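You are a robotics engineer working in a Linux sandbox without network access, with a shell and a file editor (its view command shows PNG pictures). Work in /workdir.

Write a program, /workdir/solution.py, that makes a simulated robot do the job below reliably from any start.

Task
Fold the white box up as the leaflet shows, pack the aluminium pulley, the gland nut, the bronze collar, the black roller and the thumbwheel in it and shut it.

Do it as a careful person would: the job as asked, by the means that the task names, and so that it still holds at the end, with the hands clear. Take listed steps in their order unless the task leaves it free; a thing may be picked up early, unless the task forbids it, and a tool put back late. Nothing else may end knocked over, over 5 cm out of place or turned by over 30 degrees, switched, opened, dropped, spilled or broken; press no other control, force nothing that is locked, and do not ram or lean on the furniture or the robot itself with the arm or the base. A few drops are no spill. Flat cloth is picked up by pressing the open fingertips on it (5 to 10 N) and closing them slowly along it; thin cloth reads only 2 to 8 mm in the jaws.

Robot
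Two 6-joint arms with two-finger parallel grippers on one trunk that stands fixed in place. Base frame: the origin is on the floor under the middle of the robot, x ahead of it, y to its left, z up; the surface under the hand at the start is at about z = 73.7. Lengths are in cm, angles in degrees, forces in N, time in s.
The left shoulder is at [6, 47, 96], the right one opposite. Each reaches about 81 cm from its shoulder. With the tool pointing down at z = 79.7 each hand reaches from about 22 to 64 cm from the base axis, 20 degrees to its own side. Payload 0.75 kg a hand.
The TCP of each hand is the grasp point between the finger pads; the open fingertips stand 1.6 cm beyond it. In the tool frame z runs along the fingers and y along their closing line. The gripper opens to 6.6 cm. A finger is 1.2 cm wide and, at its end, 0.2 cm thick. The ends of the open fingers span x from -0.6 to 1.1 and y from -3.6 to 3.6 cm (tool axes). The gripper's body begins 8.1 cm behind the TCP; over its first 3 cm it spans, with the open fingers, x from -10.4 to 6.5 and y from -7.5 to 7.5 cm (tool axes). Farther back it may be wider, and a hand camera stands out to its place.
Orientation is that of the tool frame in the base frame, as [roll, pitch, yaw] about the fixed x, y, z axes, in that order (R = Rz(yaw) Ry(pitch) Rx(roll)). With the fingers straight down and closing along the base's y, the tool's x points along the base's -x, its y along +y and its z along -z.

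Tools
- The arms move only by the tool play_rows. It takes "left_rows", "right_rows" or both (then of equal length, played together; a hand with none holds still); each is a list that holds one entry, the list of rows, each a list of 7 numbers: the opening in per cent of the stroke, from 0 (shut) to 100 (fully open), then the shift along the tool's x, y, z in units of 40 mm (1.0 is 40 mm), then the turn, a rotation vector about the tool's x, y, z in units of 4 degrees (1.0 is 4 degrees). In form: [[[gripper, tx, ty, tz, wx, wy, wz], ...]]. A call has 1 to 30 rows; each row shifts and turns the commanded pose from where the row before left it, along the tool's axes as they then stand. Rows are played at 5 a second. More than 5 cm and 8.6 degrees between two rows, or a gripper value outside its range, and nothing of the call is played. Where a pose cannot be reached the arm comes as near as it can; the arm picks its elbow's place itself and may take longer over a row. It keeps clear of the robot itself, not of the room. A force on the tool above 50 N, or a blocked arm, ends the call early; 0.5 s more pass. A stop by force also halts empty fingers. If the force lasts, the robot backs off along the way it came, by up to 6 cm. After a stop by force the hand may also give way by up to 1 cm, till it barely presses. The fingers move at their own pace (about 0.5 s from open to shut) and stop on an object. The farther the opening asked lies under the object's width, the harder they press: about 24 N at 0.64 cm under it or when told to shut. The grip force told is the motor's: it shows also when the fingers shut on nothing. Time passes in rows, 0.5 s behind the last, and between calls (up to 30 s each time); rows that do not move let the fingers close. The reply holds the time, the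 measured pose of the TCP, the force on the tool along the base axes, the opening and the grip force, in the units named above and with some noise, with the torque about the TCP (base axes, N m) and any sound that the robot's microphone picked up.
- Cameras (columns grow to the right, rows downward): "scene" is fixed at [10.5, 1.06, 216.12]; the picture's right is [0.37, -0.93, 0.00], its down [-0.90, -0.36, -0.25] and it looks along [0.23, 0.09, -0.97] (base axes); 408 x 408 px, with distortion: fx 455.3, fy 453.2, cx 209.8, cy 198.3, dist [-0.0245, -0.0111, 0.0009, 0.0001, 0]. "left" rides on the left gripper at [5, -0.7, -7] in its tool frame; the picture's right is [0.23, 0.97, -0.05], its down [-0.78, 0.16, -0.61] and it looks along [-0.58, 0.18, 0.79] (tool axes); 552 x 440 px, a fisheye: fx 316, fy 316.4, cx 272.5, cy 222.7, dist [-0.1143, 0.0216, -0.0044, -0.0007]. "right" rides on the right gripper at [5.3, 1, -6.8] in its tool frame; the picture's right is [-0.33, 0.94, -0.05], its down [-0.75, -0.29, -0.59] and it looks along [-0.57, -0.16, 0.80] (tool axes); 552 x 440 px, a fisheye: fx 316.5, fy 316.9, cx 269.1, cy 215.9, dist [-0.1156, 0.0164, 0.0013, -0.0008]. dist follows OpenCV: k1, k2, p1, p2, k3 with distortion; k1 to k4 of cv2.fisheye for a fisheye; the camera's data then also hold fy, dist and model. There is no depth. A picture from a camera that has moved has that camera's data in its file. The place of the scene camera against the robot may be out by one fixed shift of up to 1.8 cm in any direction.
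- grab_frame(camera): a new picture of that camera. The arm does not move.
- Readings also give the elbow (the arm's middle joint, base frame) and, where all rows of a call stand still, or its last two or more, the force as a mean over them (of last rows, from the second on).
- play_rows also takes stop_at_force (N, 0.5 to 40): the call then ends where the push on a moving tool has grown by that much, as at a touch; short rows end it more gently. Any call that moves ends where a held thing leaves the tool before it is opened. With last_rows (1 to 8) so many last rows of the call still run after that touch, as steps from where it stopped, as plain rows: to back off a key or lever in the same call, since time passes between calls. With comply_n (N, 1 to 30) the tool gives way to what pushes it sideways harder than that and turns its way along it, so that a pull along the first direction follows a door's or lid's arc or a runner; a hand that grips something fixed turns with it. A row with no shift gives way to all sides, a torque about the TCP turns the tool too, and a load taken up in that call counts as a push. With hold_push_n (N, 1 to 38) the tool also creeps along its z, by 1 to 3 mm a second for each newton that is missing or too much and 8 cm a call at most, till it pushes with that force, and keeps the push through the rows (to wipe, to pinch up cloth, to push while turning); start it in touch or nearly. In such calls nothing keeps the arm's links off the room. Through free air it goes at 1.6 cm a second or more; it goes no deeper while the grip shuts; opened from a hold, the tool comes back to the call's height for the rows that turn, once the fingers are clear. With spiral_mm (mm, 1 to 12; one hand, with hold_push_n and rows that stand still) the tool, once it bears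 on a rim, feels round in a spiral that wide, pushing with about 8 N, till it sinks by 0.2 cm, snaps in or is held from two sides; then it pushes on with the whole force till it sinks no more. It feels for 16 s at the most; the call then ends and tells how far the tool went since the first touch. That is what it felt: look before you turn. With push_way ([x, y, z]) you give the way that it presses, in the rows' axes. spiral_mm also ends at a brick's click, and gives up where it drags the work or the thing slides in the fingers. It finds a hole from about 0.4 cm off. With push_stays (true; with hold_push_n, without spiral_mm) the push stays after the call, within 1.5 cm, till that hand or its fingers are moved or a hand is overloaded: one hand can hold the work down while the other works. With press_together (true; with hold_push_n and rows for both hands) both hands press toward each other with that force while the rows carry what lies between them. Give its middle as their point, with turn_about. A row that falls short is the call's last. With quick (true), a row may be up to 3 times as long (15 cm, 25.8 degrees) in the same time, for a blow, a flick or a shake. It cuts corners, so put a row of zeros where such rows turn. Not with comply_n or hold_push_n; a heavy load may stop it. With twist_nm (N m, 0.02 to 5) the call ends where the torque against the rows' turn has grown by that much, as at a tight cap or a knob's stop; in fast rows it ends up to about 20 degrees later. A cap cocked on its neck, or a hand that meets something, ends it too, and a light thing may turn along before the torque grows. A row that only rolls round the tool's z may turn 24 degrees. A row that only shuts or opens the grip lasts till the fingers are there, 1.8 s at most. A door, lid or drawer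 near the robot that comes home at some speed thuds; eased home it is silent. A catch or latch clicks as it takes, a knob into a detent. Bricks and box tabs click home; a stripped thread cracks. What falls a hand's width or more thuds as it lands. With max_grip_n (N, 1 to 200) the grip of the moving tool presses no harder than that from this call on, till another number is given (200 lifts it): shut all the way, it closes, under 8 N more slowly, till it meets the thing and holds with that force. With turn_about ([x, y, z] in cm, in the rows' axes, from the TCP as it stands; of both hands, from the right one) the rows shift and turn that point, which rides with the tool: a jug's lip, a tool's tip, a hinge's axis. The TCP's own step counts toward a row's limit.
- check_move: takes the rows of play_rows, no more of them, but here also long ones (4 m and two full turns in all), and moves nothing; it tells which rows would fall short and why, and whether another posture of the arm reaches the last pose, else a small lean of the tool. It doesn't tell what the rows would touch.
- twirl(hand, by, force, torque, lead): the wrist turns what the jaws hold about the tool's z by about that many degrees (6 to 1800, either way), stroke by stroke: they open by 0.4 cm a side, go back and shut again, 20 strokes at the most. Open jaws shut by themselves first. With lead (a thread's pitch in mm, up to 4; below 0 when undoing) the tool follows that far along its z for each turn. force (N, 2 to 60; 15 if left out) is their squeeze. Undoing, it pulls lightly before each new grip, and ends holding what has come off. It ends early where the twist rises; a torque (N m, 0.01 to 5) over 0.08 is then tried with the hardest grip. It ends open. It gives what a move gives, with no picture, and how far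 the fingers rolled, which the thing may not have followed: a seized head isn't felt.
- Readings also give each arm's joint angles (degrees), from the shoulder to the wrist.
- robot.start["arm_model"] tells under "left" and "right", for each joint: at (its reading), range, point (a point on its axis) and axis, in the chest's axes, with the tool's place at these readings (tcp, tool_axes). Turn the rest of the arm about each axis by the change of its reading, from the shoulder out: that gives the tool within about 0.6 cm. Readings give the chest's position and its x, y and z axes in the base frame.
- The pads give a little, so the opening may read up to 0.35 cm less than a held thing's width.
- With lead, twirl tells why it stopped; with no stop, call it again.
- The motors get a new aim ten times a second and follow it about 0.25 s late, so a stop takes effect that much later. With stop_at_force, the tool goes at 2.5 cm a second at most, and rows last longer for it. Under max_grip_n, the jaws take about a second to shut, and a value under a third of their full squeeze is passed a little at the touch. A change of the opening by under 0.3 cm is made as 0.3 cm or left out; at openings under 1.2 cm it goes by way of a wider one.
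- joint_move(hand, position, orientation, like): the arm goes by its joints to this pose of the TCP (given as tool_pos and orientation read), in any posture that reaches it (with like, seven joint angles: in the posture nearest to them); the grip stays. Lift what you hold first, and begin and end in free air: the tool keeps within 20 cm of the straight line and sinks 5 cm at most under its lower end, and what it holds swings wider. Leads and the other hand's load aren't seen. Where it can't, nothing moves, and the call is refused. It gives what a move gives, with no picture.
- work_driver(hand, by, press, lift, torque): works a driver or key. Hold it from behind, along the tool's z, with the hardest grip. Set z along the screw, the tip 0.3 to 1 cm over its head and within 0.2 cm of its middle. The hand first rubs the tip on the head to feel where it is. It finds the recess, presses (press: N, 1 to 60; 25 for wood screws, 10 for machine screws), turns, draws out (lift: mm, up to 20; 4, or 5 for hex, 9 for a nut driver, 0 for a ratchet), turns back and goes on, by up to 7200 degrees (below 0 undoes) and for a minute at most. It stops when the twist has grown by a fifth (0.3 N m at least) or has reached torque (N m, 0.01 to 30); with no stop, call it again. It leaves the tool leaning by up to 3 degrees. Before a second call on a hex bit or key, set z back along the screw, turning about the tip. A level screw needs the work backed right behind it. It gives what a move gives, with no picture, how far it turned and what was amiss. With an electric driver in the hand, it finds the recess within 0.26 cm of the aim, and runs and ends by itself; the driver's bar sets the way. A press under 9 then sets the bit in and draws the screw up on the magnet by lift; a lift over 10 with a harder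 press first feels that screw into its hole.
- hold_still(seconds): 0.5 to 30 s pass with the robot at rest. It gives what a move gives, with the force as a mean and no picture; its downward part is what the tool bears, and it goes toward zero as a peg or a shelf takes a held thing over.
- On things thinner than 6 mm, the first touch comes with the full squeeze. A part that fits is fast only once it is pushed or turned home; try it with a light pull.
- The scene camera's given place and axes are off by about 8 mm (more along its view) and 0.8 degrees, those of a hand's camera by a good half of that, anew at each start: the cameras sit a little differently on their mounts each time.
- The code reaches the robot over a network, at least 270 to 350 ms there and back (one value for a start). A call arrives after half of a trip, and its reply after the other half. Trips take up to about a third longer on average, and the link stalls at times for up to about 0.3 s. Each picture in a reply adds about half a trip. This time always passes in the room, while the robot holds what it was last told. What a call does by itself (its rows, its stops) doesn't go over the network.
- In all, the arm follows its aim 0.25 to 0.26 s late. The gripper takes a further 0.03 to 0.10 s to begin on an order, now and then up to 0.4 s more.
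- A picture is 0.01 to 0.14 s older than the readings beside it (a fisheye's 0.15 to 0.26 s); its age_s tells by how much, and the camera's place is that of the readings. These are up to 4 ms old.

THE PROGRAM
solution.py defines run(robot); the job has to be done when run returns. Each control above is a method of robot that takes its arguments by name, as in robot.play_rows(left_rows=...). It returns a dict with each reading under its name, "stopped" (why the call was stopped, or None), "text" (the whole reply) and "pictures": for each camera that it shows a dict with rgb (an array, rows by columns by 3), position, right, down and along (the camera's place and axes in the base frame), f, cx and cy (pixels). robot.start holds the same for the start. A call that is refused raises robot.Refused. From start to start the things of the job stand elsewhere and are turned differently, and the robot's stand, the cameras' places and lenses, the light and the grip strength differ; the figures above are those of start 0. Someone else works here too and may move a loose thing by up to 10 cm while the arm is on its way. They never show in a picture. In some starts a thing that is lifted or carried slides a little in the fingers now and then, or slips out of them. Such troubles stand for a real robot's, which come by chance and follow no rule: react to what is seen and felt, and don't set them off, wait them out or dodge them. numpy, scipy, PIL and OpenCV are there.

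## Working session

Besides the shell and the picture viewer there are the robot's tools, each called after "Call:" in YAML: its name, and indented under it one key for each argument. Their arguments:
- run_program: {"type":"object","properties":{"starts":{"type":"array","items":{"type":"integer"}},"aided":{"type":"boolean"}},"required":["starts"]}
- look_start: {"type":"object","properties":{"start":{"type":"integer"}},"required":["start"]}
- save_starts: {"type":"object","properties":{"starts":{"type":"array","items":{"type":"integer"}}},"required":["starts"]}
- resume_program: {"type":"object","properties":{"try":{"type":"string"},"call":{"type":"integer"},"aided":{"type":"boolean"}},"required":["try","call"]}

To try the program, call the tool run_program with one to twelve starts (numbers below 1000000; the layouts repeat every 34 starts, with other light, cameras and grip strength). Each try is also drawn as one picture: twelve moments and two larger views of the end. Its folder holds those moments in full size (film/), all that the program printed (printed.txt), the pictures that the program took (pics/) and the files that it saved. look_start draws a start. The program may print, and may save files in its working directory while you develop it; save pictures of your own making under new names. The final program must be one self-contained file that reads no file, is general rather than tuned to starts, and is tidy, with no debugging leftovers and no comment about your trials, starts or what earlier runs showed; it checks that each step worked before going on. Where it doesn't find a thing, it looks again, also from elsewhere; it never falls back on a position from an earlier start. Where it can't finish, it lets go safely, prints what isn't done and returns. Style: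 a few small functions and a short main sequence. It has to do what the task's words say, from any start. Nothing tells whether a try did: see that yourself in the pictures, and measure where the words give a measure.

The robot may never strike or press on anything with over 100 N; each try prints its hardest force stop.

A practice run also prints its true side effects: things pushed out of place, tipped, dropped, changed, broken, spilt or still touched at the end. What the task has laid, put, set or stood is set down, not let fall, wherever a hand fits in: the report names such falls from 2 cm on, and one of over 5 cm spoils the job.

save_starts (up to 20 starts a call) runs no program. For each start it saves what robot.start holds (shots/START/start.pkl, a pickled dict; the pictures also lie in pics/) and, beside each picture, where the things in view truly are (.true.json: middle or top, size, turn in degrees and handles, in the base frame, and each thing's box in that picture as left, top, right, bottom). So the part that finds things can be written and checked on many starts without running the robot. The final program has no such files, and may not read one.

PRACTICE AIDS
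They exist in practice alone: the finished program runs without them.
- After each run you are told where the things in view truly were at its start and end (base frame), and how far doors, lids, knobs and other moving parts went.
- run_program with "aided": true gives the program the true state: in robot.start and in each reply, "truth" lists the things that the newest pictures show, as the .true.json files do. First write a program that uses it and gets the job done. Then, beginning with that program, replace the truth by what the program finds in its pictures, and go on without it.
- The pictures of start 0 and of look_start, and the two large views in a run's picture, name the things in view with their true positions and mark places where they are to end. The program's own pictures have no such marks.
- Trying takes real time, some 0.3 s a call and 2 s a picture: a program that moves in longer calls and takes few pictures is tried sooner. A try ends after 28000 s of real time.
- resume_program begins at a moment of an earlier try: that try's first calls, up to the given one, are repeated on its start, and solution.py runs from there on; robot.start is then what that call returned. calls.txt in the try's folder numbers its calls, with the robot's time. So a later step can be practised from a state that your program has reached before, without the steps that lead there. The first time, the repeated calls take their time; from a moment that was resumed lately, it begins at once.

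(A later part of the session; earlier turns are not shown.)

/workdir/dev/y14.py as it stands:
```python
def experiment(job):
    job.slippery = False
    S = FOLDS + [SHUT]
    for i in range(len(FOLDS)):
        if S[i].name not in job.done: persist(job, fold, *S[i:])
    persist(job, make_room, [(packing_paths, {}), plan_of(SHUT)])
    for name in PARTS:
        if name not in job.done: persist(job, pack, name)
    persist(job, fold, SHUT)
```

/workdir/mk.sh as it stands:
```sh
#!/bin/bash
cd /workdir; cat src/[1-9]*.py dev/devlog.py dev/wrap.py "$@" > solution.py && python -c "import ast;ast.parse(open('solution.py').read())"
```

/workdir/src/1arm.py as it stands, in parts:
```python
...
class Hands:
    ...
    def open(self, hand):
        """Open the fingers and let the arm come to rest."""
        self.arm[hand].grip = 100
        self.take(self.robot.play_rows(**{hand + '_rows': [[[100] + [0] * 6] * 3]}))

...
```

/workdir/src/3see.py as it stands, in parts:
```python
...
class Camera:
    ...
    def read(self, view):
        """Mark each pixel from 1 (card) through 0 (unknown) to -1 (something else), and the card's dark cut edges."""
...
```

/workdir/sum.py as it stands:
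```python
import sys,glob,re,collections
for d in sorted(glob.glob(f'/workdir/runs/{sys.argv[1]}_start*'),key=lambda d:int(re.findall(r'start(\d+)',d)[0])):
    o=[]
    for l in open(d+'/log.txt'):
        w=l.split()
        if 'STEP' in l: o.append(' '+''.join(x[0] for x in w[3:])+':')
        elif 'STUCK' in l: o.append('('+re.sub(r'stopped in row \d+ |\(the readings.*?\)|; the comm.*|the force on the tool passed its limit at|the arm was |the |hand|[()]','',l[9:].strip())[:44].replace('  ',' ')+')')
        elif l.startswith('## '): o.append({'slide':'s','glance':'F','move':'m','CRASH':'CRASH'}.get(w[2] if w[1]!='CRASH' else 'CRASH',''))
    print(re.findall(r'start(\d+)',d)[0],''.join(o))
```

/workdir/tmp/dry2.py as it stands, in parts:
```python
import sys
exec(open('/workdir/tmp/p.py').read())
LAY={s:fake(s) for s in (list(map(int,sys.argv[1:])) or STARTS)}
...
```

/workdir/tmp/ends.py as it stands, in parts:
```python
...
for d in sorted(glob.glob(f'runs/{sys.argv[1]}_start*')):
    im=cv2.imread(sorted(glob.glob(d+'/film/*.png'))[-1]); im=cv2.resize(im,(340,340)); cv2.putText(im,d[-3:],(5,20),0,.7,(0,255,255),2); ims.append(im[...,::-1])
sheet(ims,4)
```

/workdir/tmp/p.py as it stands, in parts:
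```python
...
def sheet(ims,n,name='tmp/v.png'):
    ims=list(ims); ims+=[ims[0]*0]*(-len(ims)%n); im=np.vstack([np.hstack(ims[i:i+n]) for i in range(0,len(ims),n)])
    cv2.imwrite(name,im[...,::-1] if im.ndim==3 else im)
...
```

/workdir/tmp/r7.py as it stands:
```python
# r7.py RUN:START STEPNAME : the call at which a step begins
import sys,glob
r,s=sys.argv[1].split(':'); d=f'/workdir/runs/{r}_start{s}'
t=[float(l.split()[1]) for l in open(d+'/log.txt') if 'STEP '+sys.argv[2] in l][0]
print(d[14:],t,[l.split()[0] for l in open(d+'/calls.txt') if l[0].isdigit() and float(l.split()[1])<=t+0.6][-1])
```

View /workdir/runs/115_start201/film.png

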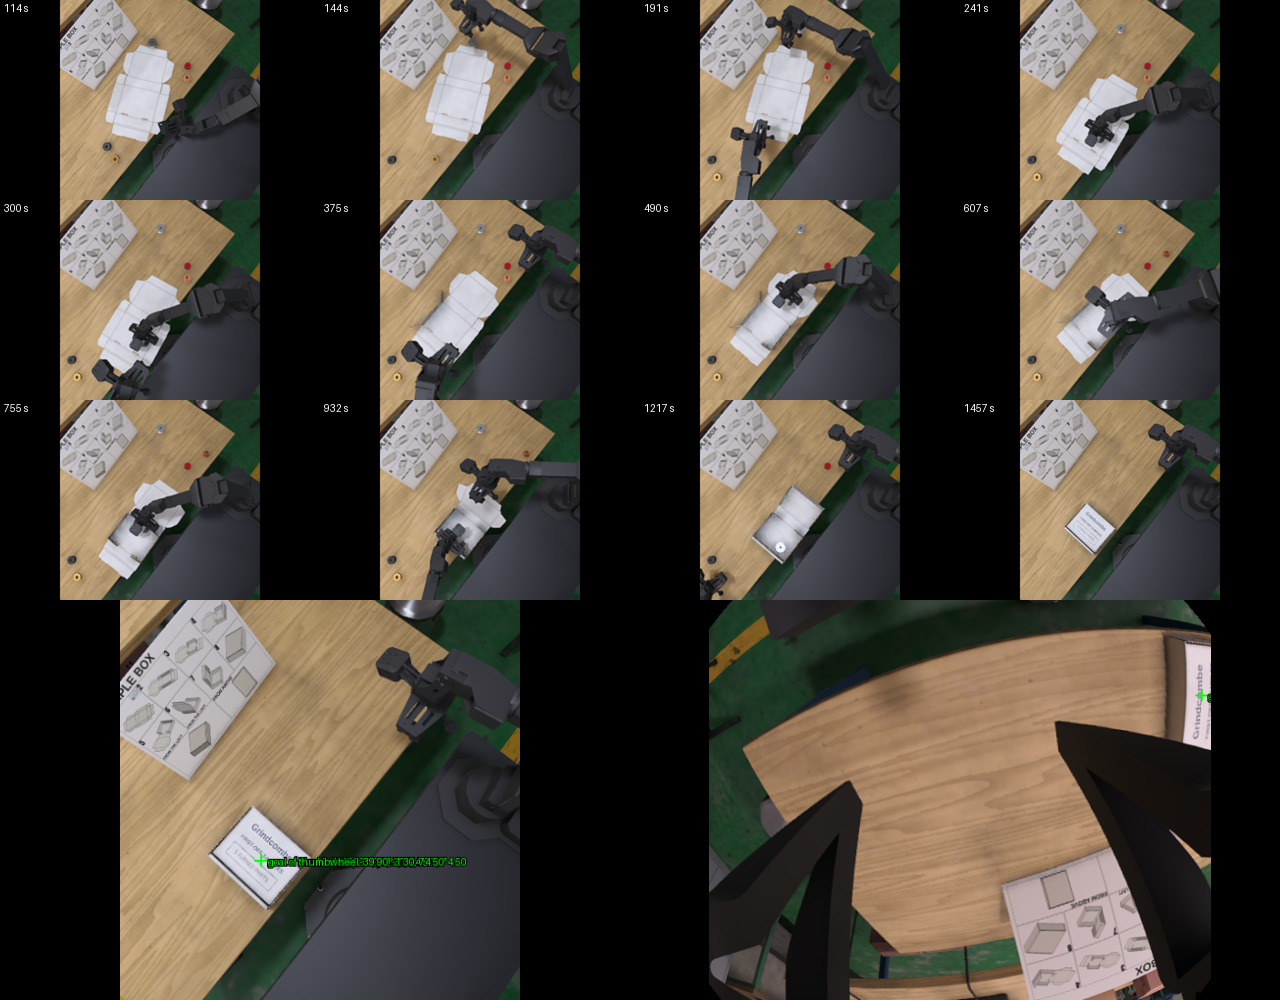

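View /workdir/tmp/v.png

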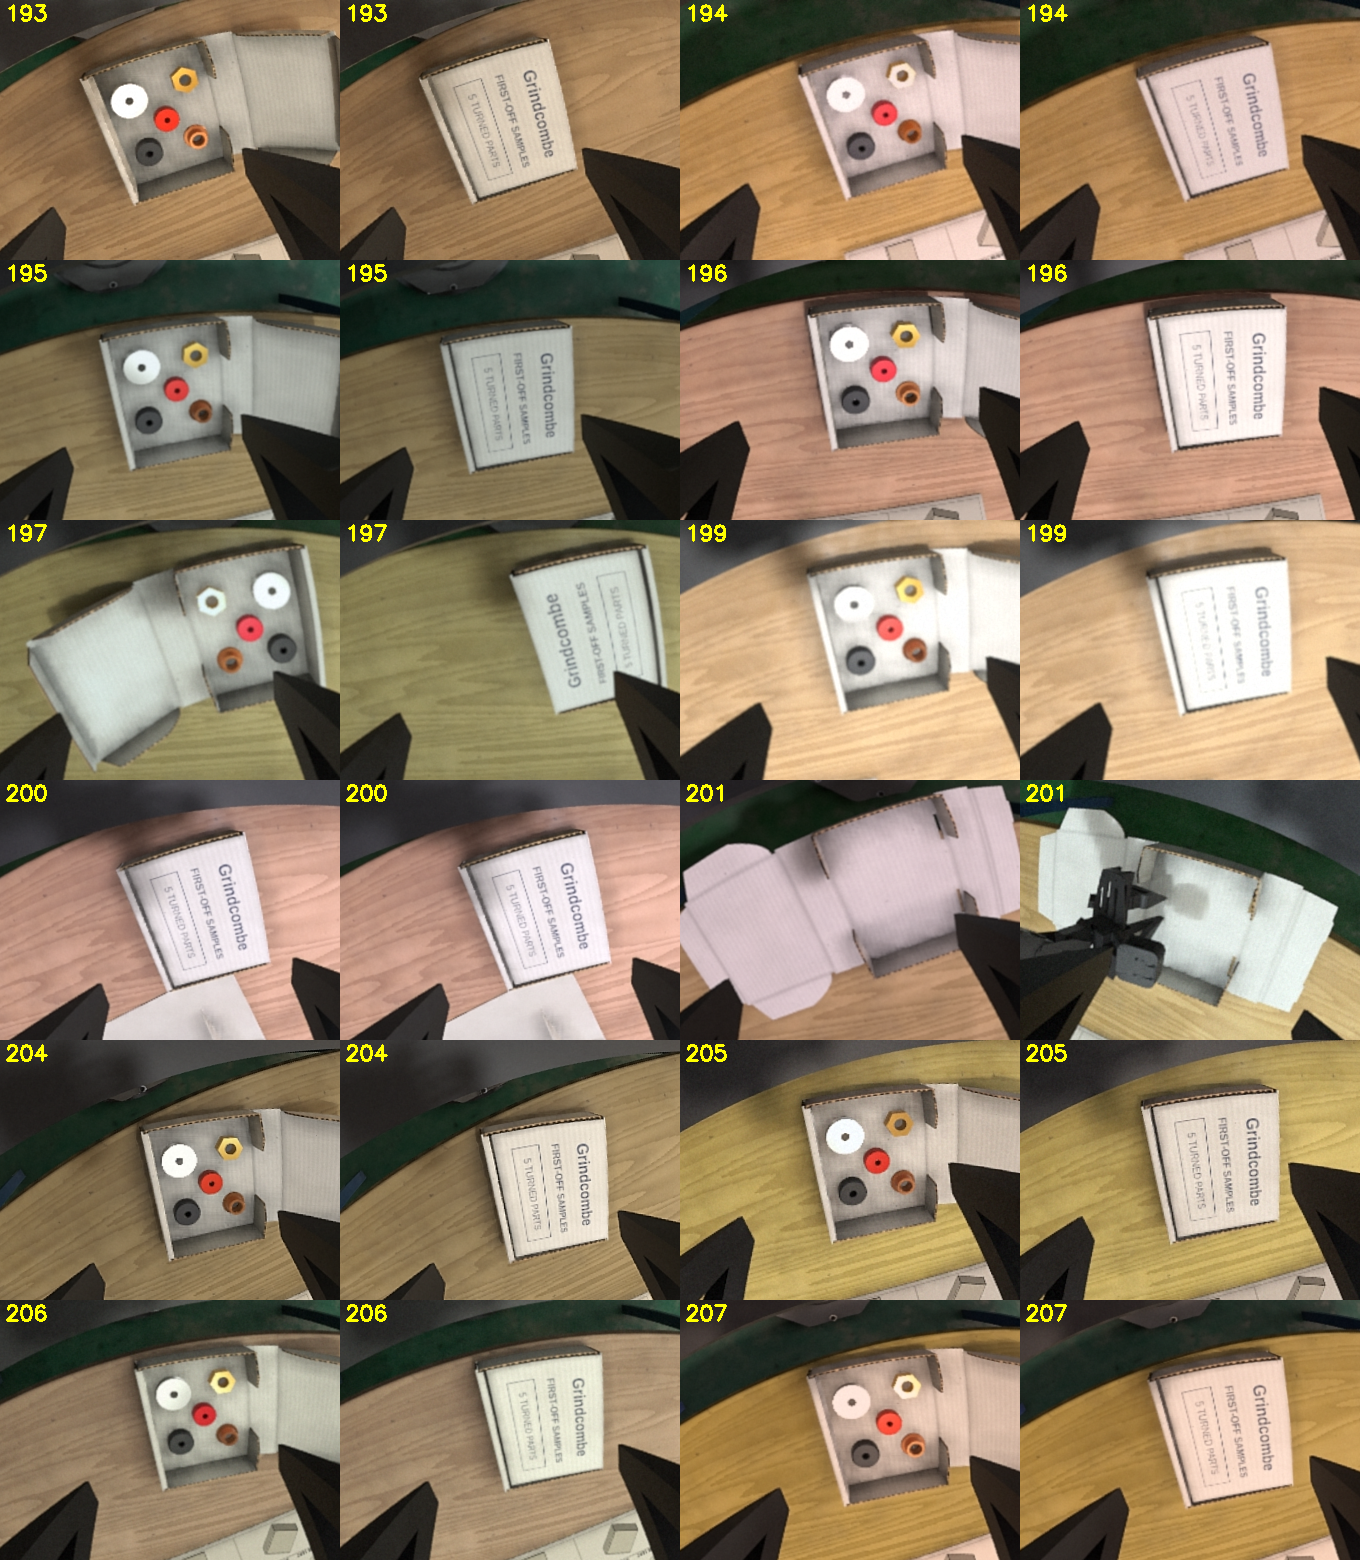

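```bash
cd /workdir && cat tmp/p.py; ls runs/113_start200/ runs/113_start200/film; python mky.py dev/y14.py 'ROLLER' 113:200; python tmp/r7.py 113:200 'ROLLER'
```

```text
import pickle,sys,time,glob,os
os.chdir('/workdir')
for f in sorted(glob.glob('src/[1-9]*.py'))+['dev/devlog.py']: exec(compile(open(f).read(),f,'exec'))
def log(*a): print(*a)
STARTS=[1,7,9,10,13,14,17,23,29,30,31,33]
def load(s):
    st,T,D=pickle.load(open(f'runs/041_start{s}/views.pkl','rb'))
    cams={h:Camera(Arm(h,st),st['pictures'][h]) for h in SIDE}; V=[]
    for h,kind,pic,q in D:
        v=cams[h].view(pic); v.kind=kind; v.hand=h; v.qr=q; V.append(v)
    for h,c in cams.items(): c.share=c.learn([v for v in V if v.hand==h and v.kind=='survey'])
    for v in V: cams[v.hand].read(v); v.q=v.q+0.41*(v.qr-v.q)
    return cams,V,T
def grey(a,lo=-1,hi=1): return np.clip((a-lo)/(hi-lo)*255,0,255).astype(np.uint8)
def sheet(ims,n,name='tmp/v.png'):
    ims=list(ims); ims+=[ims[0]*0]*(-len(ims)%n); im=np.vstack([np.hstack(ims[i:i+n]) for i in range(0,len(ims),n)])
    cv2.imwrite(name,im[...,::-1] if im.ndim==3 else im)
def loadcal(s):
    cams,V,T=load(s); box,C=pickle.load(open(f'tmp/cal{s}.pkl','rb'))
    for c,e in zip(cams.values(),C.reshape(2,-1)): c.arm.adjust(e)
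    for v in V: v.camera.locate(v)
    return cams,V,T,box
def truepos(T,box,n):
    b=T['white box']; return box.middle+turn(Z,box.yaw-np.radians(b['yaw']))@(np.array(T[n]['centre'])-b['centre'])

def fake(s):
    name=f'tmp/lay{s}.pkl'
    if not os.path.exists(name) and s>=100:
        run='054' if s<112 else '057' if s<124 else '063' if s<136 else None
        st=revive(pickle.load(open(rundir(f'{run}:{s}' if run else s)+'/looks.pkl','rb')))['state']
        pickle.dump({k:st[k] for k in ('box','leaflet','table','ground','parts')},open(name,'wb'))
    if not os.path.exists(name):
        cams,V,T,box=loadcal(s); S=[v for v in V if v.kind=='survey']; g=box.middle[2]-.15
        pickle.dump(dict(box=box,leaflet=Leaflet(S,box),table=find_table(S,box),ground=g,parts=find_parts(S,[48,0,g],(30,62),.2)),open(name,'wb'))
    job=Job.__new__(Job); job.__dict__.update(pickle.load(open(name,'rb')))
    if hasattr(job.table,'hull'): job.table=Area(job.table.hull[:,0].astype(float))
    class R: start=pickle.load(open(f'shots/{s if s<100 else 1}/start.pkl','rb'))
    job.hands=Hands(R,job.free_air); job.camera={h:Camera(a,R.start['pictures'][h]) for h,a in job.hands.arm.items()}
    return job
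LIM=[a+b for a in('w:','h:') for b in 'reach q1 q2 q3 q4 q5 q6 leaf stand'.split()]+['boxleaf','boxstand','tab','tab']

def rundir(s): return sorted(glob.glob(f'runs/*_start{s}'))[-1] if str(s).isdigit() else glob.glob('runs/%s_start%s'%tuple(s.split(':')))[0]
def revive(o):
    if isinstance(o,dict):
        d={k:revive(v) for k,v in o.items() if k!='__class__'}
        if '__class__' in o: c=globals()[o['__class__']]; x=c.__new__(c); x.__dict__.update(d); return x
        return d
    if isinstance(o,(list,tuple)): return type(o)(revive(v) for v in o)
    return o
def looks(s):
    f=open(rundir(s)+'/looks.pkl','rb'); L=[]
    while True:
        try: L.append(revive(pickle.load(f)))
        except EOFError: break
    for l in L:
        for h,p in l['pics']: p['rgb']=cv2.imdecode(p['rgb'],1)
    return L
def true_names(box):
    a, b = ('near', 'far') if box.way > 0 else ('far', 'near')
    return {n.replace('lid wing', 'wing').replace('lid flap', 'flap').replace('left', a).replace('right', b): k for n, k in SHORT.items()}
def resurvey(l):
    pics=list(l['pics']); job=Job.__new__(Job); job.camera=l['camera']
    class H: arm={h:c.arm for h,c in job.camera.items()}; park=staticmethod(lambda *a:0)
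    job.hands=H
    for a in H.arm.values(): a.adjust(np.zeros(11))
    P={h:[p for g,p in pics if g==h][1:] for h in SIDE}
    job.snap=lambda h,to: job.camera[h].view(P[h].pop(0)); job.close_poses=lambda h:[0]*len(P[h])
    job.survey(); return job
def session(s):
    L=looks(s); name=rundir(s)+'/job.pkl'
    if os.path.exists(name): job=pickle.load(open(name,'rb'))
    else: job=Job.__new__(Job); job.__dict__.update(L[0]['state']); job.camera=L[0]['camera']
    t0,b0=L[0]['truth'].get('box'),job.box
    for l in L[1:]:
        l['views']=[job.camera[h].read(job.camera[h].view(p)) for h,p in l['pics'][-{'look':2}.get(l['kind'],1):]]
        if t0:
            t=l['truth']['box']; d=b0.yaw-np.radians(t0[3]); p=b0.middle+turn(Z,d)@(np.array(t[:3])-t0[:3])
            l['true']=b0.moved([*p[:2],b0.yaw+np.radians((t[3]-t0[3]+180)%360-180)],{n:l['truth'][k] for n,k in true_names(b0).items()})
    return job,L[1:]
def draw(v,boxes,card=False):
    im=np.ascontiguousarray(np.dstack([grey(v.card)]*3) if card else v.rgb.astype(np.uint8))
    for b,c in zip(boxes,[(0,255,0),(255,0,0),(0,0,255)]):
        for p,n in b.faces(): cv2.polylines(im,[np.round(v.pixels(p)*16).astype(np.int32)],True,c,1,cv2.LINE_AA,4)
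    return im
runs/113_start200/:
calls.txt
film
film.png
log.txt
looks.pkl
pics
printed.txt
rec.pkl
solution.py
states.pkl

runs/113_start200/film:
00_0s.png
01_49s.png
02_97s.png
03_202s.png
04_315s.png
05_491s.png
06_685s.png
07_843s.png
08_1039s.png
09_1420s.png
10_1752s.png
11_2084s.png
113_start200 1272.0 590
```

Call:
resume_program:
  try: "113_start200"
  call: 590
  aided: true

```text
start 200: the program ran to its end; ended at 1503 s after 117 calls; force stops 0; side effects: none; picture: runs/116_start200/film.png
truly, at the start (base frame, cm): white box middle [35.9, -4.0, 73.4], turned 1.0 degrees; aluminium pulley middle [28.9, -34.8, 74.1], turned 72.0 degrees; white box inside top [35.9, -3.8, 73.5], turned 1.0 degrees; gland nut middle [50.5, 39.0, 74.1], turned -65.0 degrees; bronze collar middle [56.7, -38.1, 74.2], turned -22.0 degrees; black roller middle [39.8, 32.3, 74.1], turned 122.0 degrees; thumbwheel middle [49.5, -32.0, 74.1], turned 165.0 degrees; white box back wall middle [35.7, 6.8, 73.4], turned to -0.0 degrees (shut 90.0, open 0.0); white box lid middle [35.5, 17.0, 73.4], turned to 0.0 degrees (shut 90.0, open 0.0); white box left back ear middle [23.0, 6.5, 73.4], turned to 0.0 degrees (shut 90.0, open 0.0); white box left lid wing middle [23.8, 17.1, 73.4], turned to 0.0 degrees (shut 90.0, open 0.0); white box right back ear middle [48.4, 7.0, 73.4], turned to 0.0 degrees (shut 90.0, open 0.0); white box right lid wing middle [47.2, 17.5, 73.4], turned to 0.0 degrees (shut 90.0, open 0.0); white box lid flap middle [35.3, 26.7, 73.4], turned to 0.0 degrees (shut 90.0, open 0.0); white box inner wall middle [36.2, -20.4, 73.4], turned to -0.0 degrees (shut 90.0, open 0.0); white box left side middle [23.2, -4.2, 73.4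], turned to 0.0 degrees (shut 90.0, open 0.0)
truly, at the end (base frame, cm): white box inside top [33.5, 0.1, 73.5], turned 8.0 degrees
truly, parts that move: white box back wall turns from 90 (shut) to 0 (open) degrees: -0 at the start, -1.6 to 90.5 on the way, 87.7 at the end; white box lid turns from 90 (shut) to 0 (open) degrees: 0 at the start, 0 to 94.8 on the way, 94.8 at the end; white box left back ear turns from 90 (shut) to 0 (open) degrees: 0 at the start, -77.2 to 160.4 on the way, 89.5 at the end; white box left lid wing turns from 90 (shut) to 0 (open) degrees: 0 at the start, 0 to 152.4 on the way, 89.3 at the end; white box right back ear turns from 90 (shut) to 0 (open) degrees: 0 at the start, -73 to 160.4 on the way, 89.5 at the end; white box right lid wing turns from 90 (shut) to 0 (open) degrees: 0 at the start, 0 to 153.1 on the way, 88.7 at the end; white box lid flap turns from 90 (shut) to 0 (open) degrees: 0 at the start, -32.9 to 124.9 on the way, 85 at the end; white box inner wall turns from 90 (shut) to 0 (open) degrees: -0 at the start, -0 to 109.7 on the way, 90.4 at the end
```

```bash
cd /workdir && grep -n '###\|STUCK' runs/116*/log.txt | cut -c1-200; python sum.py 116; cat > tmp/ends3.py <<'EOF'
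exec(open('/workdir/tmp/p.py').read())
ims=[]
for d in sorted(sum([glob.glob(f'runs/{r}_start*') for r in sys.argv[1:]],[])):
    P=sorted(glob.glob(d+'/film/*.png'))
    for p in (P[0],P[-1]):
        im=cv2.resize(cv2.imread(p),(250,250),interpolation=cv2.INTER_AREA); cv2.putText(im,d[-3:],(5,240),0,.6,(0,255,255),2); ims.append(im[...,::-1])
sheet(ims,6)
EOF
python tmp/ends3.py 113 116; cat src/3see.py
```

```text
14:### 1299 STEP COLLAR
29:### 1338 STEP ROLLER
58:### 1404 STEP THUMBWHEEL
72:### 1440 STEP lid
94:### 1503 END
200 m C:m R:mm T:m l:F


# ---- Seeing ----

# The robot's base plate reaches this far ahead and this high; only flat card passes under it.
STAND_EDGE, STAND_TOP = 17.8, 84
STAND = rim([(x, y, STAND_TOP - 1) for y, x in mirrored([(65, -30), (65, STAND_EDGE + 0.5)])])
CELL = 0.5
GRID = np.dstack(np.meshgrid(np.arange(0, 100, CELL), np.arange(-80, 80, CELL)))


def level(z, grid=GRID):
    return np.dstack([grid, np.full(grid.shape[:2], z)])


def blur(image, sigma):
    return cv2.GaussianBlur(image.astype(np.float32), (0, 0), sigma)


def disc(radius):
    return cv2.getStructuringElement(cv2.MORPH_ELLIPSE, (2 * radius + 1,) * 2)


def sample(image, pixels):
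    return cv2.remap(image, pixels.astype(np.float32), None, cv2.INTER_LINEAR)


def fill(shape, polygons):
    mask = np.zeros(shape[:2], np.uint8)
    for polygon in polygons:
        cv2.fillPoly(mask, [np.round(polygon * 16).astype(np.int32)], 1, shift=4)
    return mask


def strokes(lines, step):
    """Short pieces, as pairs of points, spread along some lines."""
    return np.array([[a + (b - a) * t, a + (b - a) * (t + 0.01)] for a, b in np.array(lines, float)
                     for n in [int(np.linalg.norm(b - a) / step)] for t in (np.arange(n) + 0.5) / max(n, 1)])


def split(values):
    """The medians of the two groups that some values fall into."""
    low, high = np.percentile(values, [5, 80])
    for _ in range(5):
        middle = (low + high) / 2
        low, high = np.median(values[values <= middle]), np.median(values[values >= middle])
    return low, high


class View:
    """A fisheye picture and where it was taken from."""

    def __init__(self, picture):
        self.rgb, self.place = blur(picture['rgb'], 0.7), np.array(picture['position'])
        self.axes = Rot.from_matrix(np.column_stack([picture[k] for k in ('right', 'down', 'along')])).as_matrix()
        self.focal, self.centre = (picture['f'], picture['fy']), (picture['cx'], picture['cy'])
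        self.lens = [*picture['dist'][::-1], 1]
        self.light, self.grey = self.rgb[..., :2].max(axis=2) + 3, self.rgb[..., 2] + 3
        self.tint = np.log(self.light / self.grey)

    def pixels(self, points):
        p = (points - self.place) @ self.axes
        r = np.hypot(p[..., 0], p[..., 1]) + 1e-9
        t = np.minimum(np.arctan2(r, p[..., 2]), 1.4)
        return p[..., :2] * (t * np.polyval(self.lens, t * t) / r)[..., None] * self.focal + self.centre

    def silhouette(self, faces):
        """The pixels that the white faces of the box cover."""
        faces = [points + HALF_CARD * normal * np.sign(normal @ (self.place - points[0])) for points, normal in faces]
        pixels = self.pixels(np.concatenate(faces))
        return fill(self.card.shape, np.split(pixels, np.cumsum([len(face) for face in faces])[:-1]))

    def edges(self, pieces, reach):
        """Which pieces of an outline have an edge near them, those edges' pixels, and their normals."""
        a, b = self.pixels(pieces).transpose(1, 0, 2)
        normal = (b - a)[:, ::-1] * [-1, 1] / (np.linalg.norm(b - a, axis=1)[:, None] + 1e-9)
        steps = np.arange(-reach - 2, reach + 2.1, 0.5)
        across = a[:, None] + normal[:, None] * steps[:, None]
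        grey, card = sample(self.grey, across), sample(self.card, across)
        drop = np.maximum(grey[:, 3:-5] - grey[:, 5:-3], 0)
        score = drop * (card[:, :-8] > 0.3) * (card[:, 8:] < -0.3)
        weight = drop ** 2 * (np.abs(np.arange(drop.shape[1]) - score.argmax(axis=1)[:, None]) <= 3) + 1e-9
        found = score.max(axis=1) > 4
        return found, (a + normal * (weight @ steps[4:-4] / weight.sum(axis=1))[:, None])[found], normal[found]


def align(views, arrange, values, reaches):
    """Fit the values with which arrange(values) lays an outline on the edges in the views."""
    for reach in reaches:
        pieces = arrange(values)
        edges = [view.edges(pieces, reach) for view in views]

        def misfit(x):
            points = arrange(x)[:, 0]
            return np.concatenate([np.sum((view.pixels(points[found]) - edge) * normal, axis=1)
                                   for view, (found, edge, normal) in zip(views, edges)])
        miss, unity = misfit(values), np.eye(len(values))
        slope, step = np.array([misfit(values + 0.001 * e) - miss for e in unity]) / 0.001, 0 * values
        for _ in range(8):
            weighted = slope / ((reach / 5) ** 2 + (miss + step @ slope) ** 2) / 2
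            step = -np.linalg.solve(weighted @ slope.T + unity, weighted @ miss + values)
        values = values + step
    miss = misfit(values)
    DEV['miss'] = miss, edges  # dev
    return values, np.mean(np.abs(np.append(miss, 9)) < 1.5)


class Camera:
    """A hand's camera: how it sits behind the fingers, and what card and wood look like to it."""

    def __init__(self, arm, picture):
        self.arm, self.mount = arm, View(picture)
        tip, R = arm.pose()
        self.given = self.mount.place, self.mount.axes = (self.mount.place - tip) @ R, R.T @ self.mount.axes
        self.aim = unit(self.mount.axes @ [0, -sind(35), cosd(35)] - 1.5 * unit(self.mount.place))

    def view(self, picture):
        view = View(picture)
        R = view.axes @ self.given[1].T
        view.camera, view.q = self, solve_joints(self.arm.hand, view.place - R @ self.given[0], R)
        return view

    def learn(self, views):
        """The open fingers are what stays dark in most of the views."""
        brightest = np.percentile([view.light for view in views], 75, axis=0).astype(np.float32)
        dark, bright = split(brightest[::4, ::4])
        fingers = np.sign(0.6 * dark + 0.4 * bright - brightest)
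        self.clear = cv2.erode((fingers < 0).astype(np.float32), disc(3))
        self.bright = bright
        lit = np.concatenate([np.dstack([view.rgb, view.tint])[view.light > 0.5 * bright][::7] for view in views])
        self.card, self.wood = split(lit[:, 3])
        self.wood_rgb = np.median(lit[np.abs(lit[:, 3] - self.wood) < 0.05, :3], axis=0)
        corner, edge = np.array([0.49, self.arm.width / 2, 0]), -0.98 * X
        lines = np.array([[corner + [0.54, 1.36, -2.7], corner + 0.19 * Y], [corner, corner + edge],
                          [corner + edge, corner + edge + [-1.62, 0.45, -4.5]]])
        pieces = strokes(np.r_[lines, lines[:, ::-1] * [1, -1, 1]], 0.15)
        self.mount.grey, self.mount.card = -brightest, fingers

        def arrange(x):
            self.mount.place, self.mount.axes = self.given[0] + 0.4 * x[:3], rotmat(0.006 * x[3:]) @ self.given[1]
            return pieces
        return align([self.mount], arrange, np.zeros(6), (25, 20, 12, 8, 4, 3))[1]

    def locate(self, view):
        """Put a view where the calibrated arm held the camera."""
        tip, R = self.arm.pose(view.q)
        view.place, view.axes = tip + R @ self.mount.place, R @ self.mount.axes

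    def read(self, view):
        """Mark each pixel from 1 (card) through 0 (unknown) to -1 (something else), and the card's dark cut edges."""
        self.locate(view)
        clear = self.clear * (1 - fill(self.clear.shape, [view.pixels(STAND)]))
        white = np.clip(((self.card + self.wood) / 2 - view.tint) * 4 / (self.wood - self.card), -1, 1)
        lit = np.clip((view.light / self.bright - np.where(white > 0, 0.35, 0.15)) * 10, 0, 1)
        view.card = (white * lit * clear).astype(np.float32)
        darker = 1 - view.light / cv2.morphologyEx(view.light, cv2.MORPH_CLOSE, disc(4))
        view.cut = blur(np.clip(darker / 0.15 - 0.6, 0, 1) * clear, 1.5)
        return view


def match(maps, shape, border, yaws, leeway):
    """The place (x, y, yaw) at which a shape lies on card and its border off card in some maps of the table."""
    best = []
    for yaw in yaws:
        inner, outer = (fill((161, 161), [np.array(p) @ turn(Z, yaw)[:2, :2].T / CELL + 80]) for p in (shape, border))
        template = 2.0 * inner - cv2.dilate(inner, disc(6)) * outer
        score = sum(cv2.dilate(s, disc(leeway)) + 0.2 * s for s in (cv2.filter2D(m, -1, template, borderType=0) for m in maps))
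        best.append((score.max(), *GRID.reshape(-1, 2)[score.argmax()], yaw))
    return max(best)[1:]


def find_blank(views, height):
    maps = [np.minimum(sample(view.card, view.pixels(level(height))), GRID[..., 0] < 66) for view in views]
    x, y, yaw = match(maps, OUTLINE, mirrored([(40, -40), (40, 40)]), np.radians(np.arange(-90, 270, 6)), 6)
    return Box([x, y, height], yaw)


def calibrate(arms, views, box, errors, reaches):
    """Fit both arms' errors and the blank's place to the blank's outline in the views."""
    outline = np.array([(x, y, HALF_CARD) for x, y in OUTLINE])
    pieces, middle, yaw = strokes(list(zip(outline, np.roll(outline, -1, axis=0))), 0.4), box.middle, box.yaw

    def arrange(x):
        box.middle, box.yaw = middle + 5 * x[:3], yaw + 0.2 * x[3]
        for arm, own in zip(arms, x[4:].reshape(2, -1)):
            arm.adjust(own)
        for view in views:
            view.camera.locate(view)
        return box.middle + pieces @ turn(Z, box.yaw).T
    values, share = align(views, arrange, np.r_[np.zeros(4), errors], reaches)
    log('   share', share, np.sum([e[0].sum() for e in DEV['miss'][1]]))  # dev
    if share < 0.75:
        arrange(0 * values)
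        raise Unseen('the flat box is not to be seen')
    return values[4:]


class Leaflet:
    """The leaflet's stand, which the hands and the box keep clear of."""

    def __init__(self, views, box):
        ground = level(box.middle[2])
        card = sum(sample(view.card * (1 - view.silhouette(box.faces())), view.pixels(ground)) for view in views)
        x, y, yaw = match([np.clip(card, -1, 1)], mirrored([(2, -21), (2, 21)]), [(-5, -24), (2, -24), (2, 24), (-5, 24)],
                          np.radians(np.arange(-70, 71, 2)), 0)
        self.axes = turn(Z, yaw)
        self.foot = [x, y, box.middle[2]] - 2 * self.axes[:, 0]

    def gap(self, points):
        x, y, z = ((points - self.foot) @ self.axes).T
        beyond = np.array([0.45 * z - 0.89 * x, np.abs(y) - 21, z - 27])
        return np.linalg.norm(np.maximum(beyond, 0), axis=0) + np.minimum(beyond.max(axis=0), 0)

    def mask(self, view):
        corners = [(x, y, z) for x, z in ((-0.7, 0), (13, 28), (21, 0)) for y in np.linspace(-22, 22, 5)]
        hull = cv2.convexHull(view.pixels(self.foot + corners @ self.axes.T).astype(np.float32))
        return fill(view.card.shape, [hull[:, 0]])


def mosaic(views, points, show):
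    """The mean of show(colours) over the views, on a level grid of points; colours are logarithms against the wood."""
    total, weights = 0, 0.05
    for view in views:
        pixels, away = view.pixels(points), np.linalg.norm(points - view.place, axis=2)
        weight = sample(view.camera.clear, pixels) * (40 * (view.place[2] - points[0, 0, 2]) / away ** 2) ** 3
        total = total + weight[..., None] * show(np.log((sample(view.rgb, pixels) + 10) / (view.camera.wood_rgb + 10)))
        weights = weights + weight[..., None]
    return total / weights


class Area:
    """The convex piece of ground that some points span."""

    def __init__(self, points):
        self.sides = ConvexHull(points[:, :2]).equations

    def inside(self, points):
        return -(np.array(points)[:, :2] @ self.sides[:, :2].T + self.sides[:, 2]).max(axis=1)


def find_table(views, box):
    r, g, b = mosaic(views, level(box.middle[2]), lambda colours: colours + 1).transpose(2, 0, 1) - 1
    wood = (np.abs(r - g) < 0.12) & (np.abs(g - b) < 0.2) & (g > -0.6) & (GRID[..., 0] < 85)
    return Area(GRID[cv2.morphologyEx(wood.astype(np.uint8), cv2.MORPH_OPEN, disc(8)) > 0])


# For each part: the radii of its top face's rim and of its hole, its colour against the wood, and its seat in the box.
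PARTS = {
    'aluminium pulley': (2.52, 0.5, (0, 0.2, 0.45), (-4.3, -3.5)),
    'gland nut': (1.75, 0.82, (0, 0, -0.3), (-4.8, 4.3)),
    'bronze collar': (1.35, 0.9, (0, -0.25, -0.35), (4.9, 4.3)),
    'black roller': (2.07, 0.37, (-0.8, -0.6, -0.3), (4.6, -3.7)),
    'thumbwheel': (1.77, 0.35, (0, -1, -0.9), (0.3, 0.7)),
}
PART_HEIGHT = 1.8


def with_edges(colours):
    """Colours followed by their edges, which are vectors at twice the edge's direction."""
    dy, dx = np.gradient(colours, axis=(0, 1))
    edges = np.sum((dx + 1j * dy) ** 2, axis=2)
    edges /= cv2.dilate(np.abs(edges), disc(1)) + 0.005
    return np.dstack([colours, edges.real, edges.imag])


def find_parts(views, middle, span, least):
    """Where the parts' rims, holes, flat faces and colours show within a span round a point of the ground."""
    x, y = np.meshgrid(*[np.arange(-s - 3, s + 3, 0.15) for s in span])
    points = middle + level(PART_HEIGHT, np.dstack([x, y]))
    picture, offsets = mosaic(views, points, with_edges), np.add.outer(*np.outer([1j, 1], np.arange(-20, 21) * 0.15)) + 1e-9

    def ring(radius):
        weight = np.exp(-((np.abs(offsets) - radius) / 0.12) ** 2)
        return weight / weight.sum()

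    def roundness(radius):
        kernel = ring(radius) * offsets / offsets.conj()
        return np.maximum(cv2.filter2D(picture[..., 3], -1, kernel.real) + cv2.filter2D(picture[..., 4], -1, kernel.imag), 0)

    def score(outer, hole, colour, _):
        off = cv2.filter2D(picture[..., :3], -1, ring((outer + hole) / 2)) - colour
        unlike = 2 * off.var(axis=2) + 0.3 * off.mean(axis=2) ** 2 + 2 * (off[..., 0] - off[..., 1]) ** 2
        stepped = roundness((outer + hole) / 2) if outer - hole > 0.6 else 0
        return np.cbrt(roundness(outer) ** 2 * roundness(hole)) / (1 + unlike + 10 * stepped ** 2)
    scores, found = np.array([score(*part) for part in PARTS.values()]), {}
    DEV['scores'] = scores.copy(), points, roundness  # dev
    while scores.max() > least:
        k, i, j = np.unravel_index(scores.argmax(), scores.shape)
        found[list(PARTS)[k]] = points[i, j] - PART_HEIGHT * Z
        scores[k] = scores[:, np.hypot(x - x[i, j], y - y[i, j]) < 3] = 0
    return found


def track(views, leaflet, box, loose=(), doubtful=()):
    """The box moved, and its loose panels turned, till its silhouettes cover the most card and the least else."""
    cards = [view.card * (1 - leaflet.mask(view)) for view in views]
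    names = list(dict.fromkeys([*doubtful, *loose]))
    place, angles = box.place(), np.array([box.fold[name] for name in names])

    def posed(x):
        return box.moved(place + x[:3] * [1, 1, 0.06], zip(names, angles + 8 * x[3:]))

    @functools.cache
    def score(*x):
        trial = posed(np.array(x))
        faces, cuts = list(trial.faces()), trial.cuts()
        return sum(card[view.silhouette(faces) > 0].sum() + 25 * sample(view.cut, view.pixels(cuts[None])).sum()
                   for view, card in zip(views, cards)) - 10 * np.abs(x).sum()

    def best(x, way, steps):
        return max((x + step * way for step in [0, *steps]), key=lambda x: score(*x))
    ways = list(np.eye(3 + len(names)))
    ways += [ways[3 + names.index(PANELS[name][0])] - 1.25 * way for name, way in zip(names, ways[3:]) if PANELS[name][0] in names]
    x = 0 * ways[0]
    for step in [2] * 3 + [1, 1, 0.5, 0.5, 0.25, 0.25, 0.25, 0.125, 0.125, 0.0625, 0.0625]:
        for i, way in enumerate(ways):
            if step == 2 and 3 <= i < 3 + len(doubtful):
                x = best(x, way, (np.arange(-48, 113, 4) - angles[i - 3]) / 8 - x[i])
            x = best(x, way, [-step, step] if step < 2 else [-4, -2, 2, 4])
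    return posed(x), score(*x)
```

View /workdir/tmp/v.png

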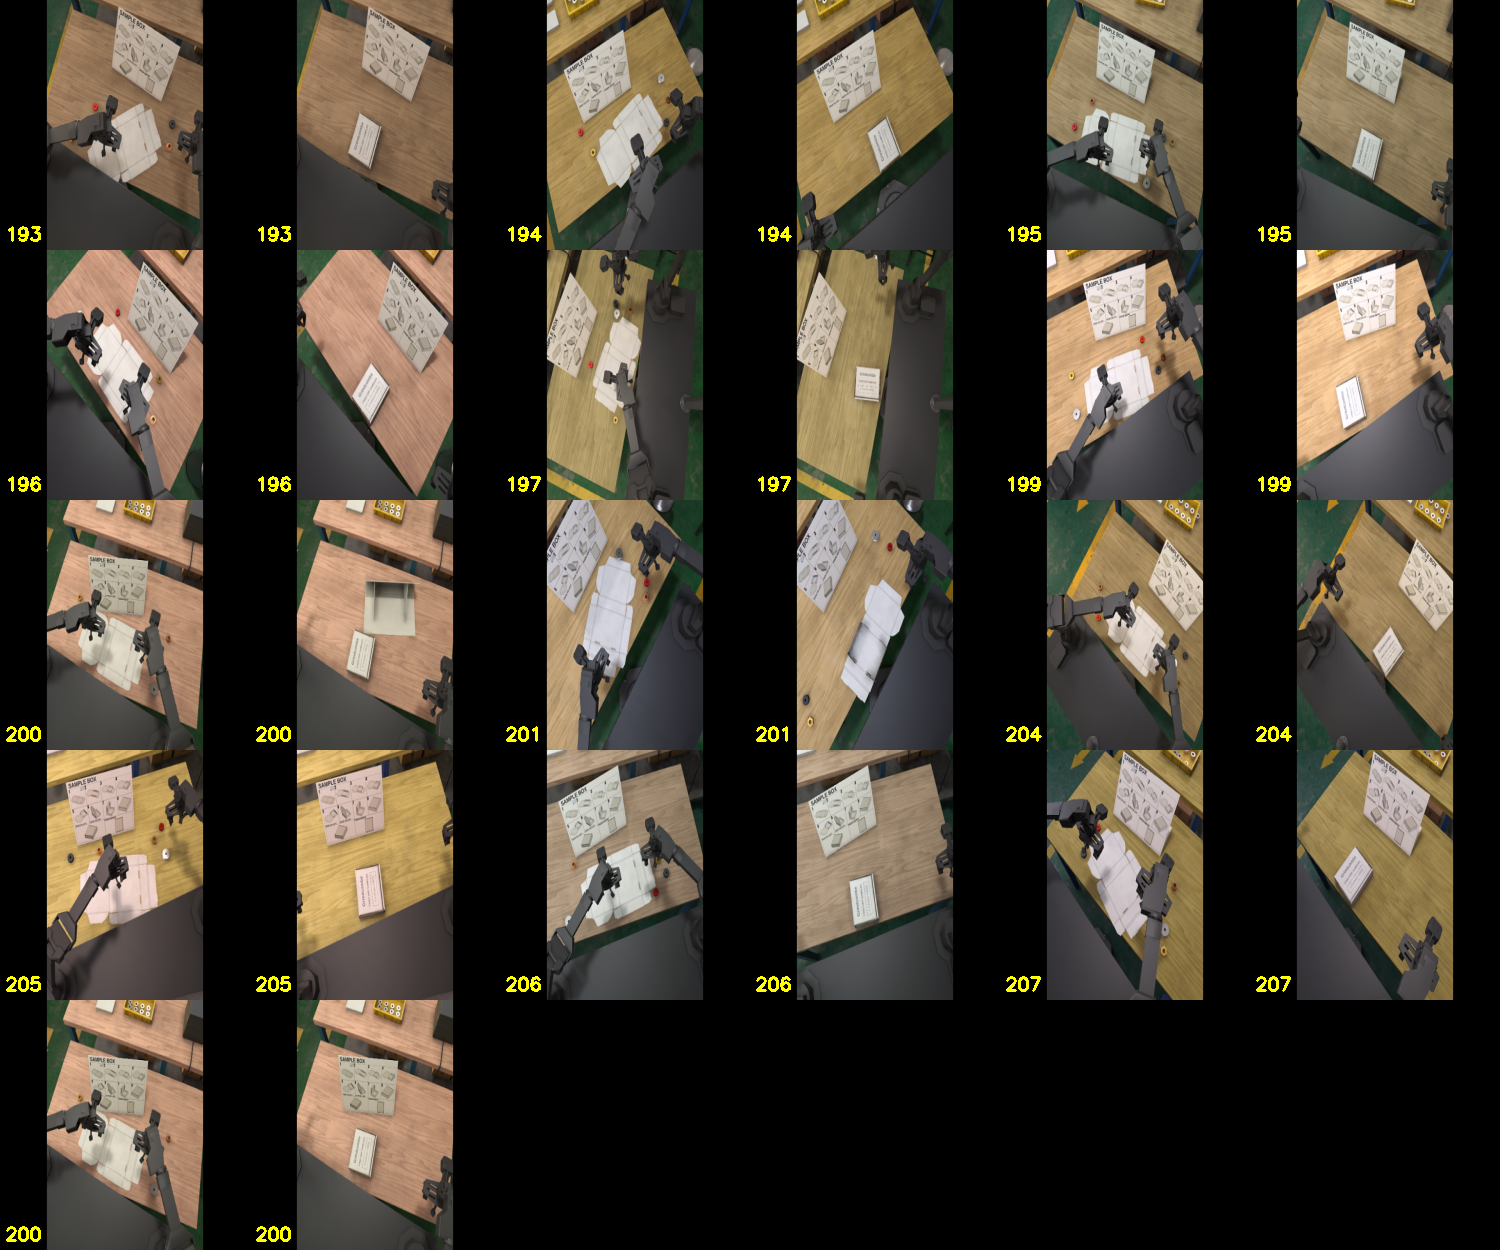

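```bash
cd /workdir && ./mk.sh
```

```text
(no output)
```

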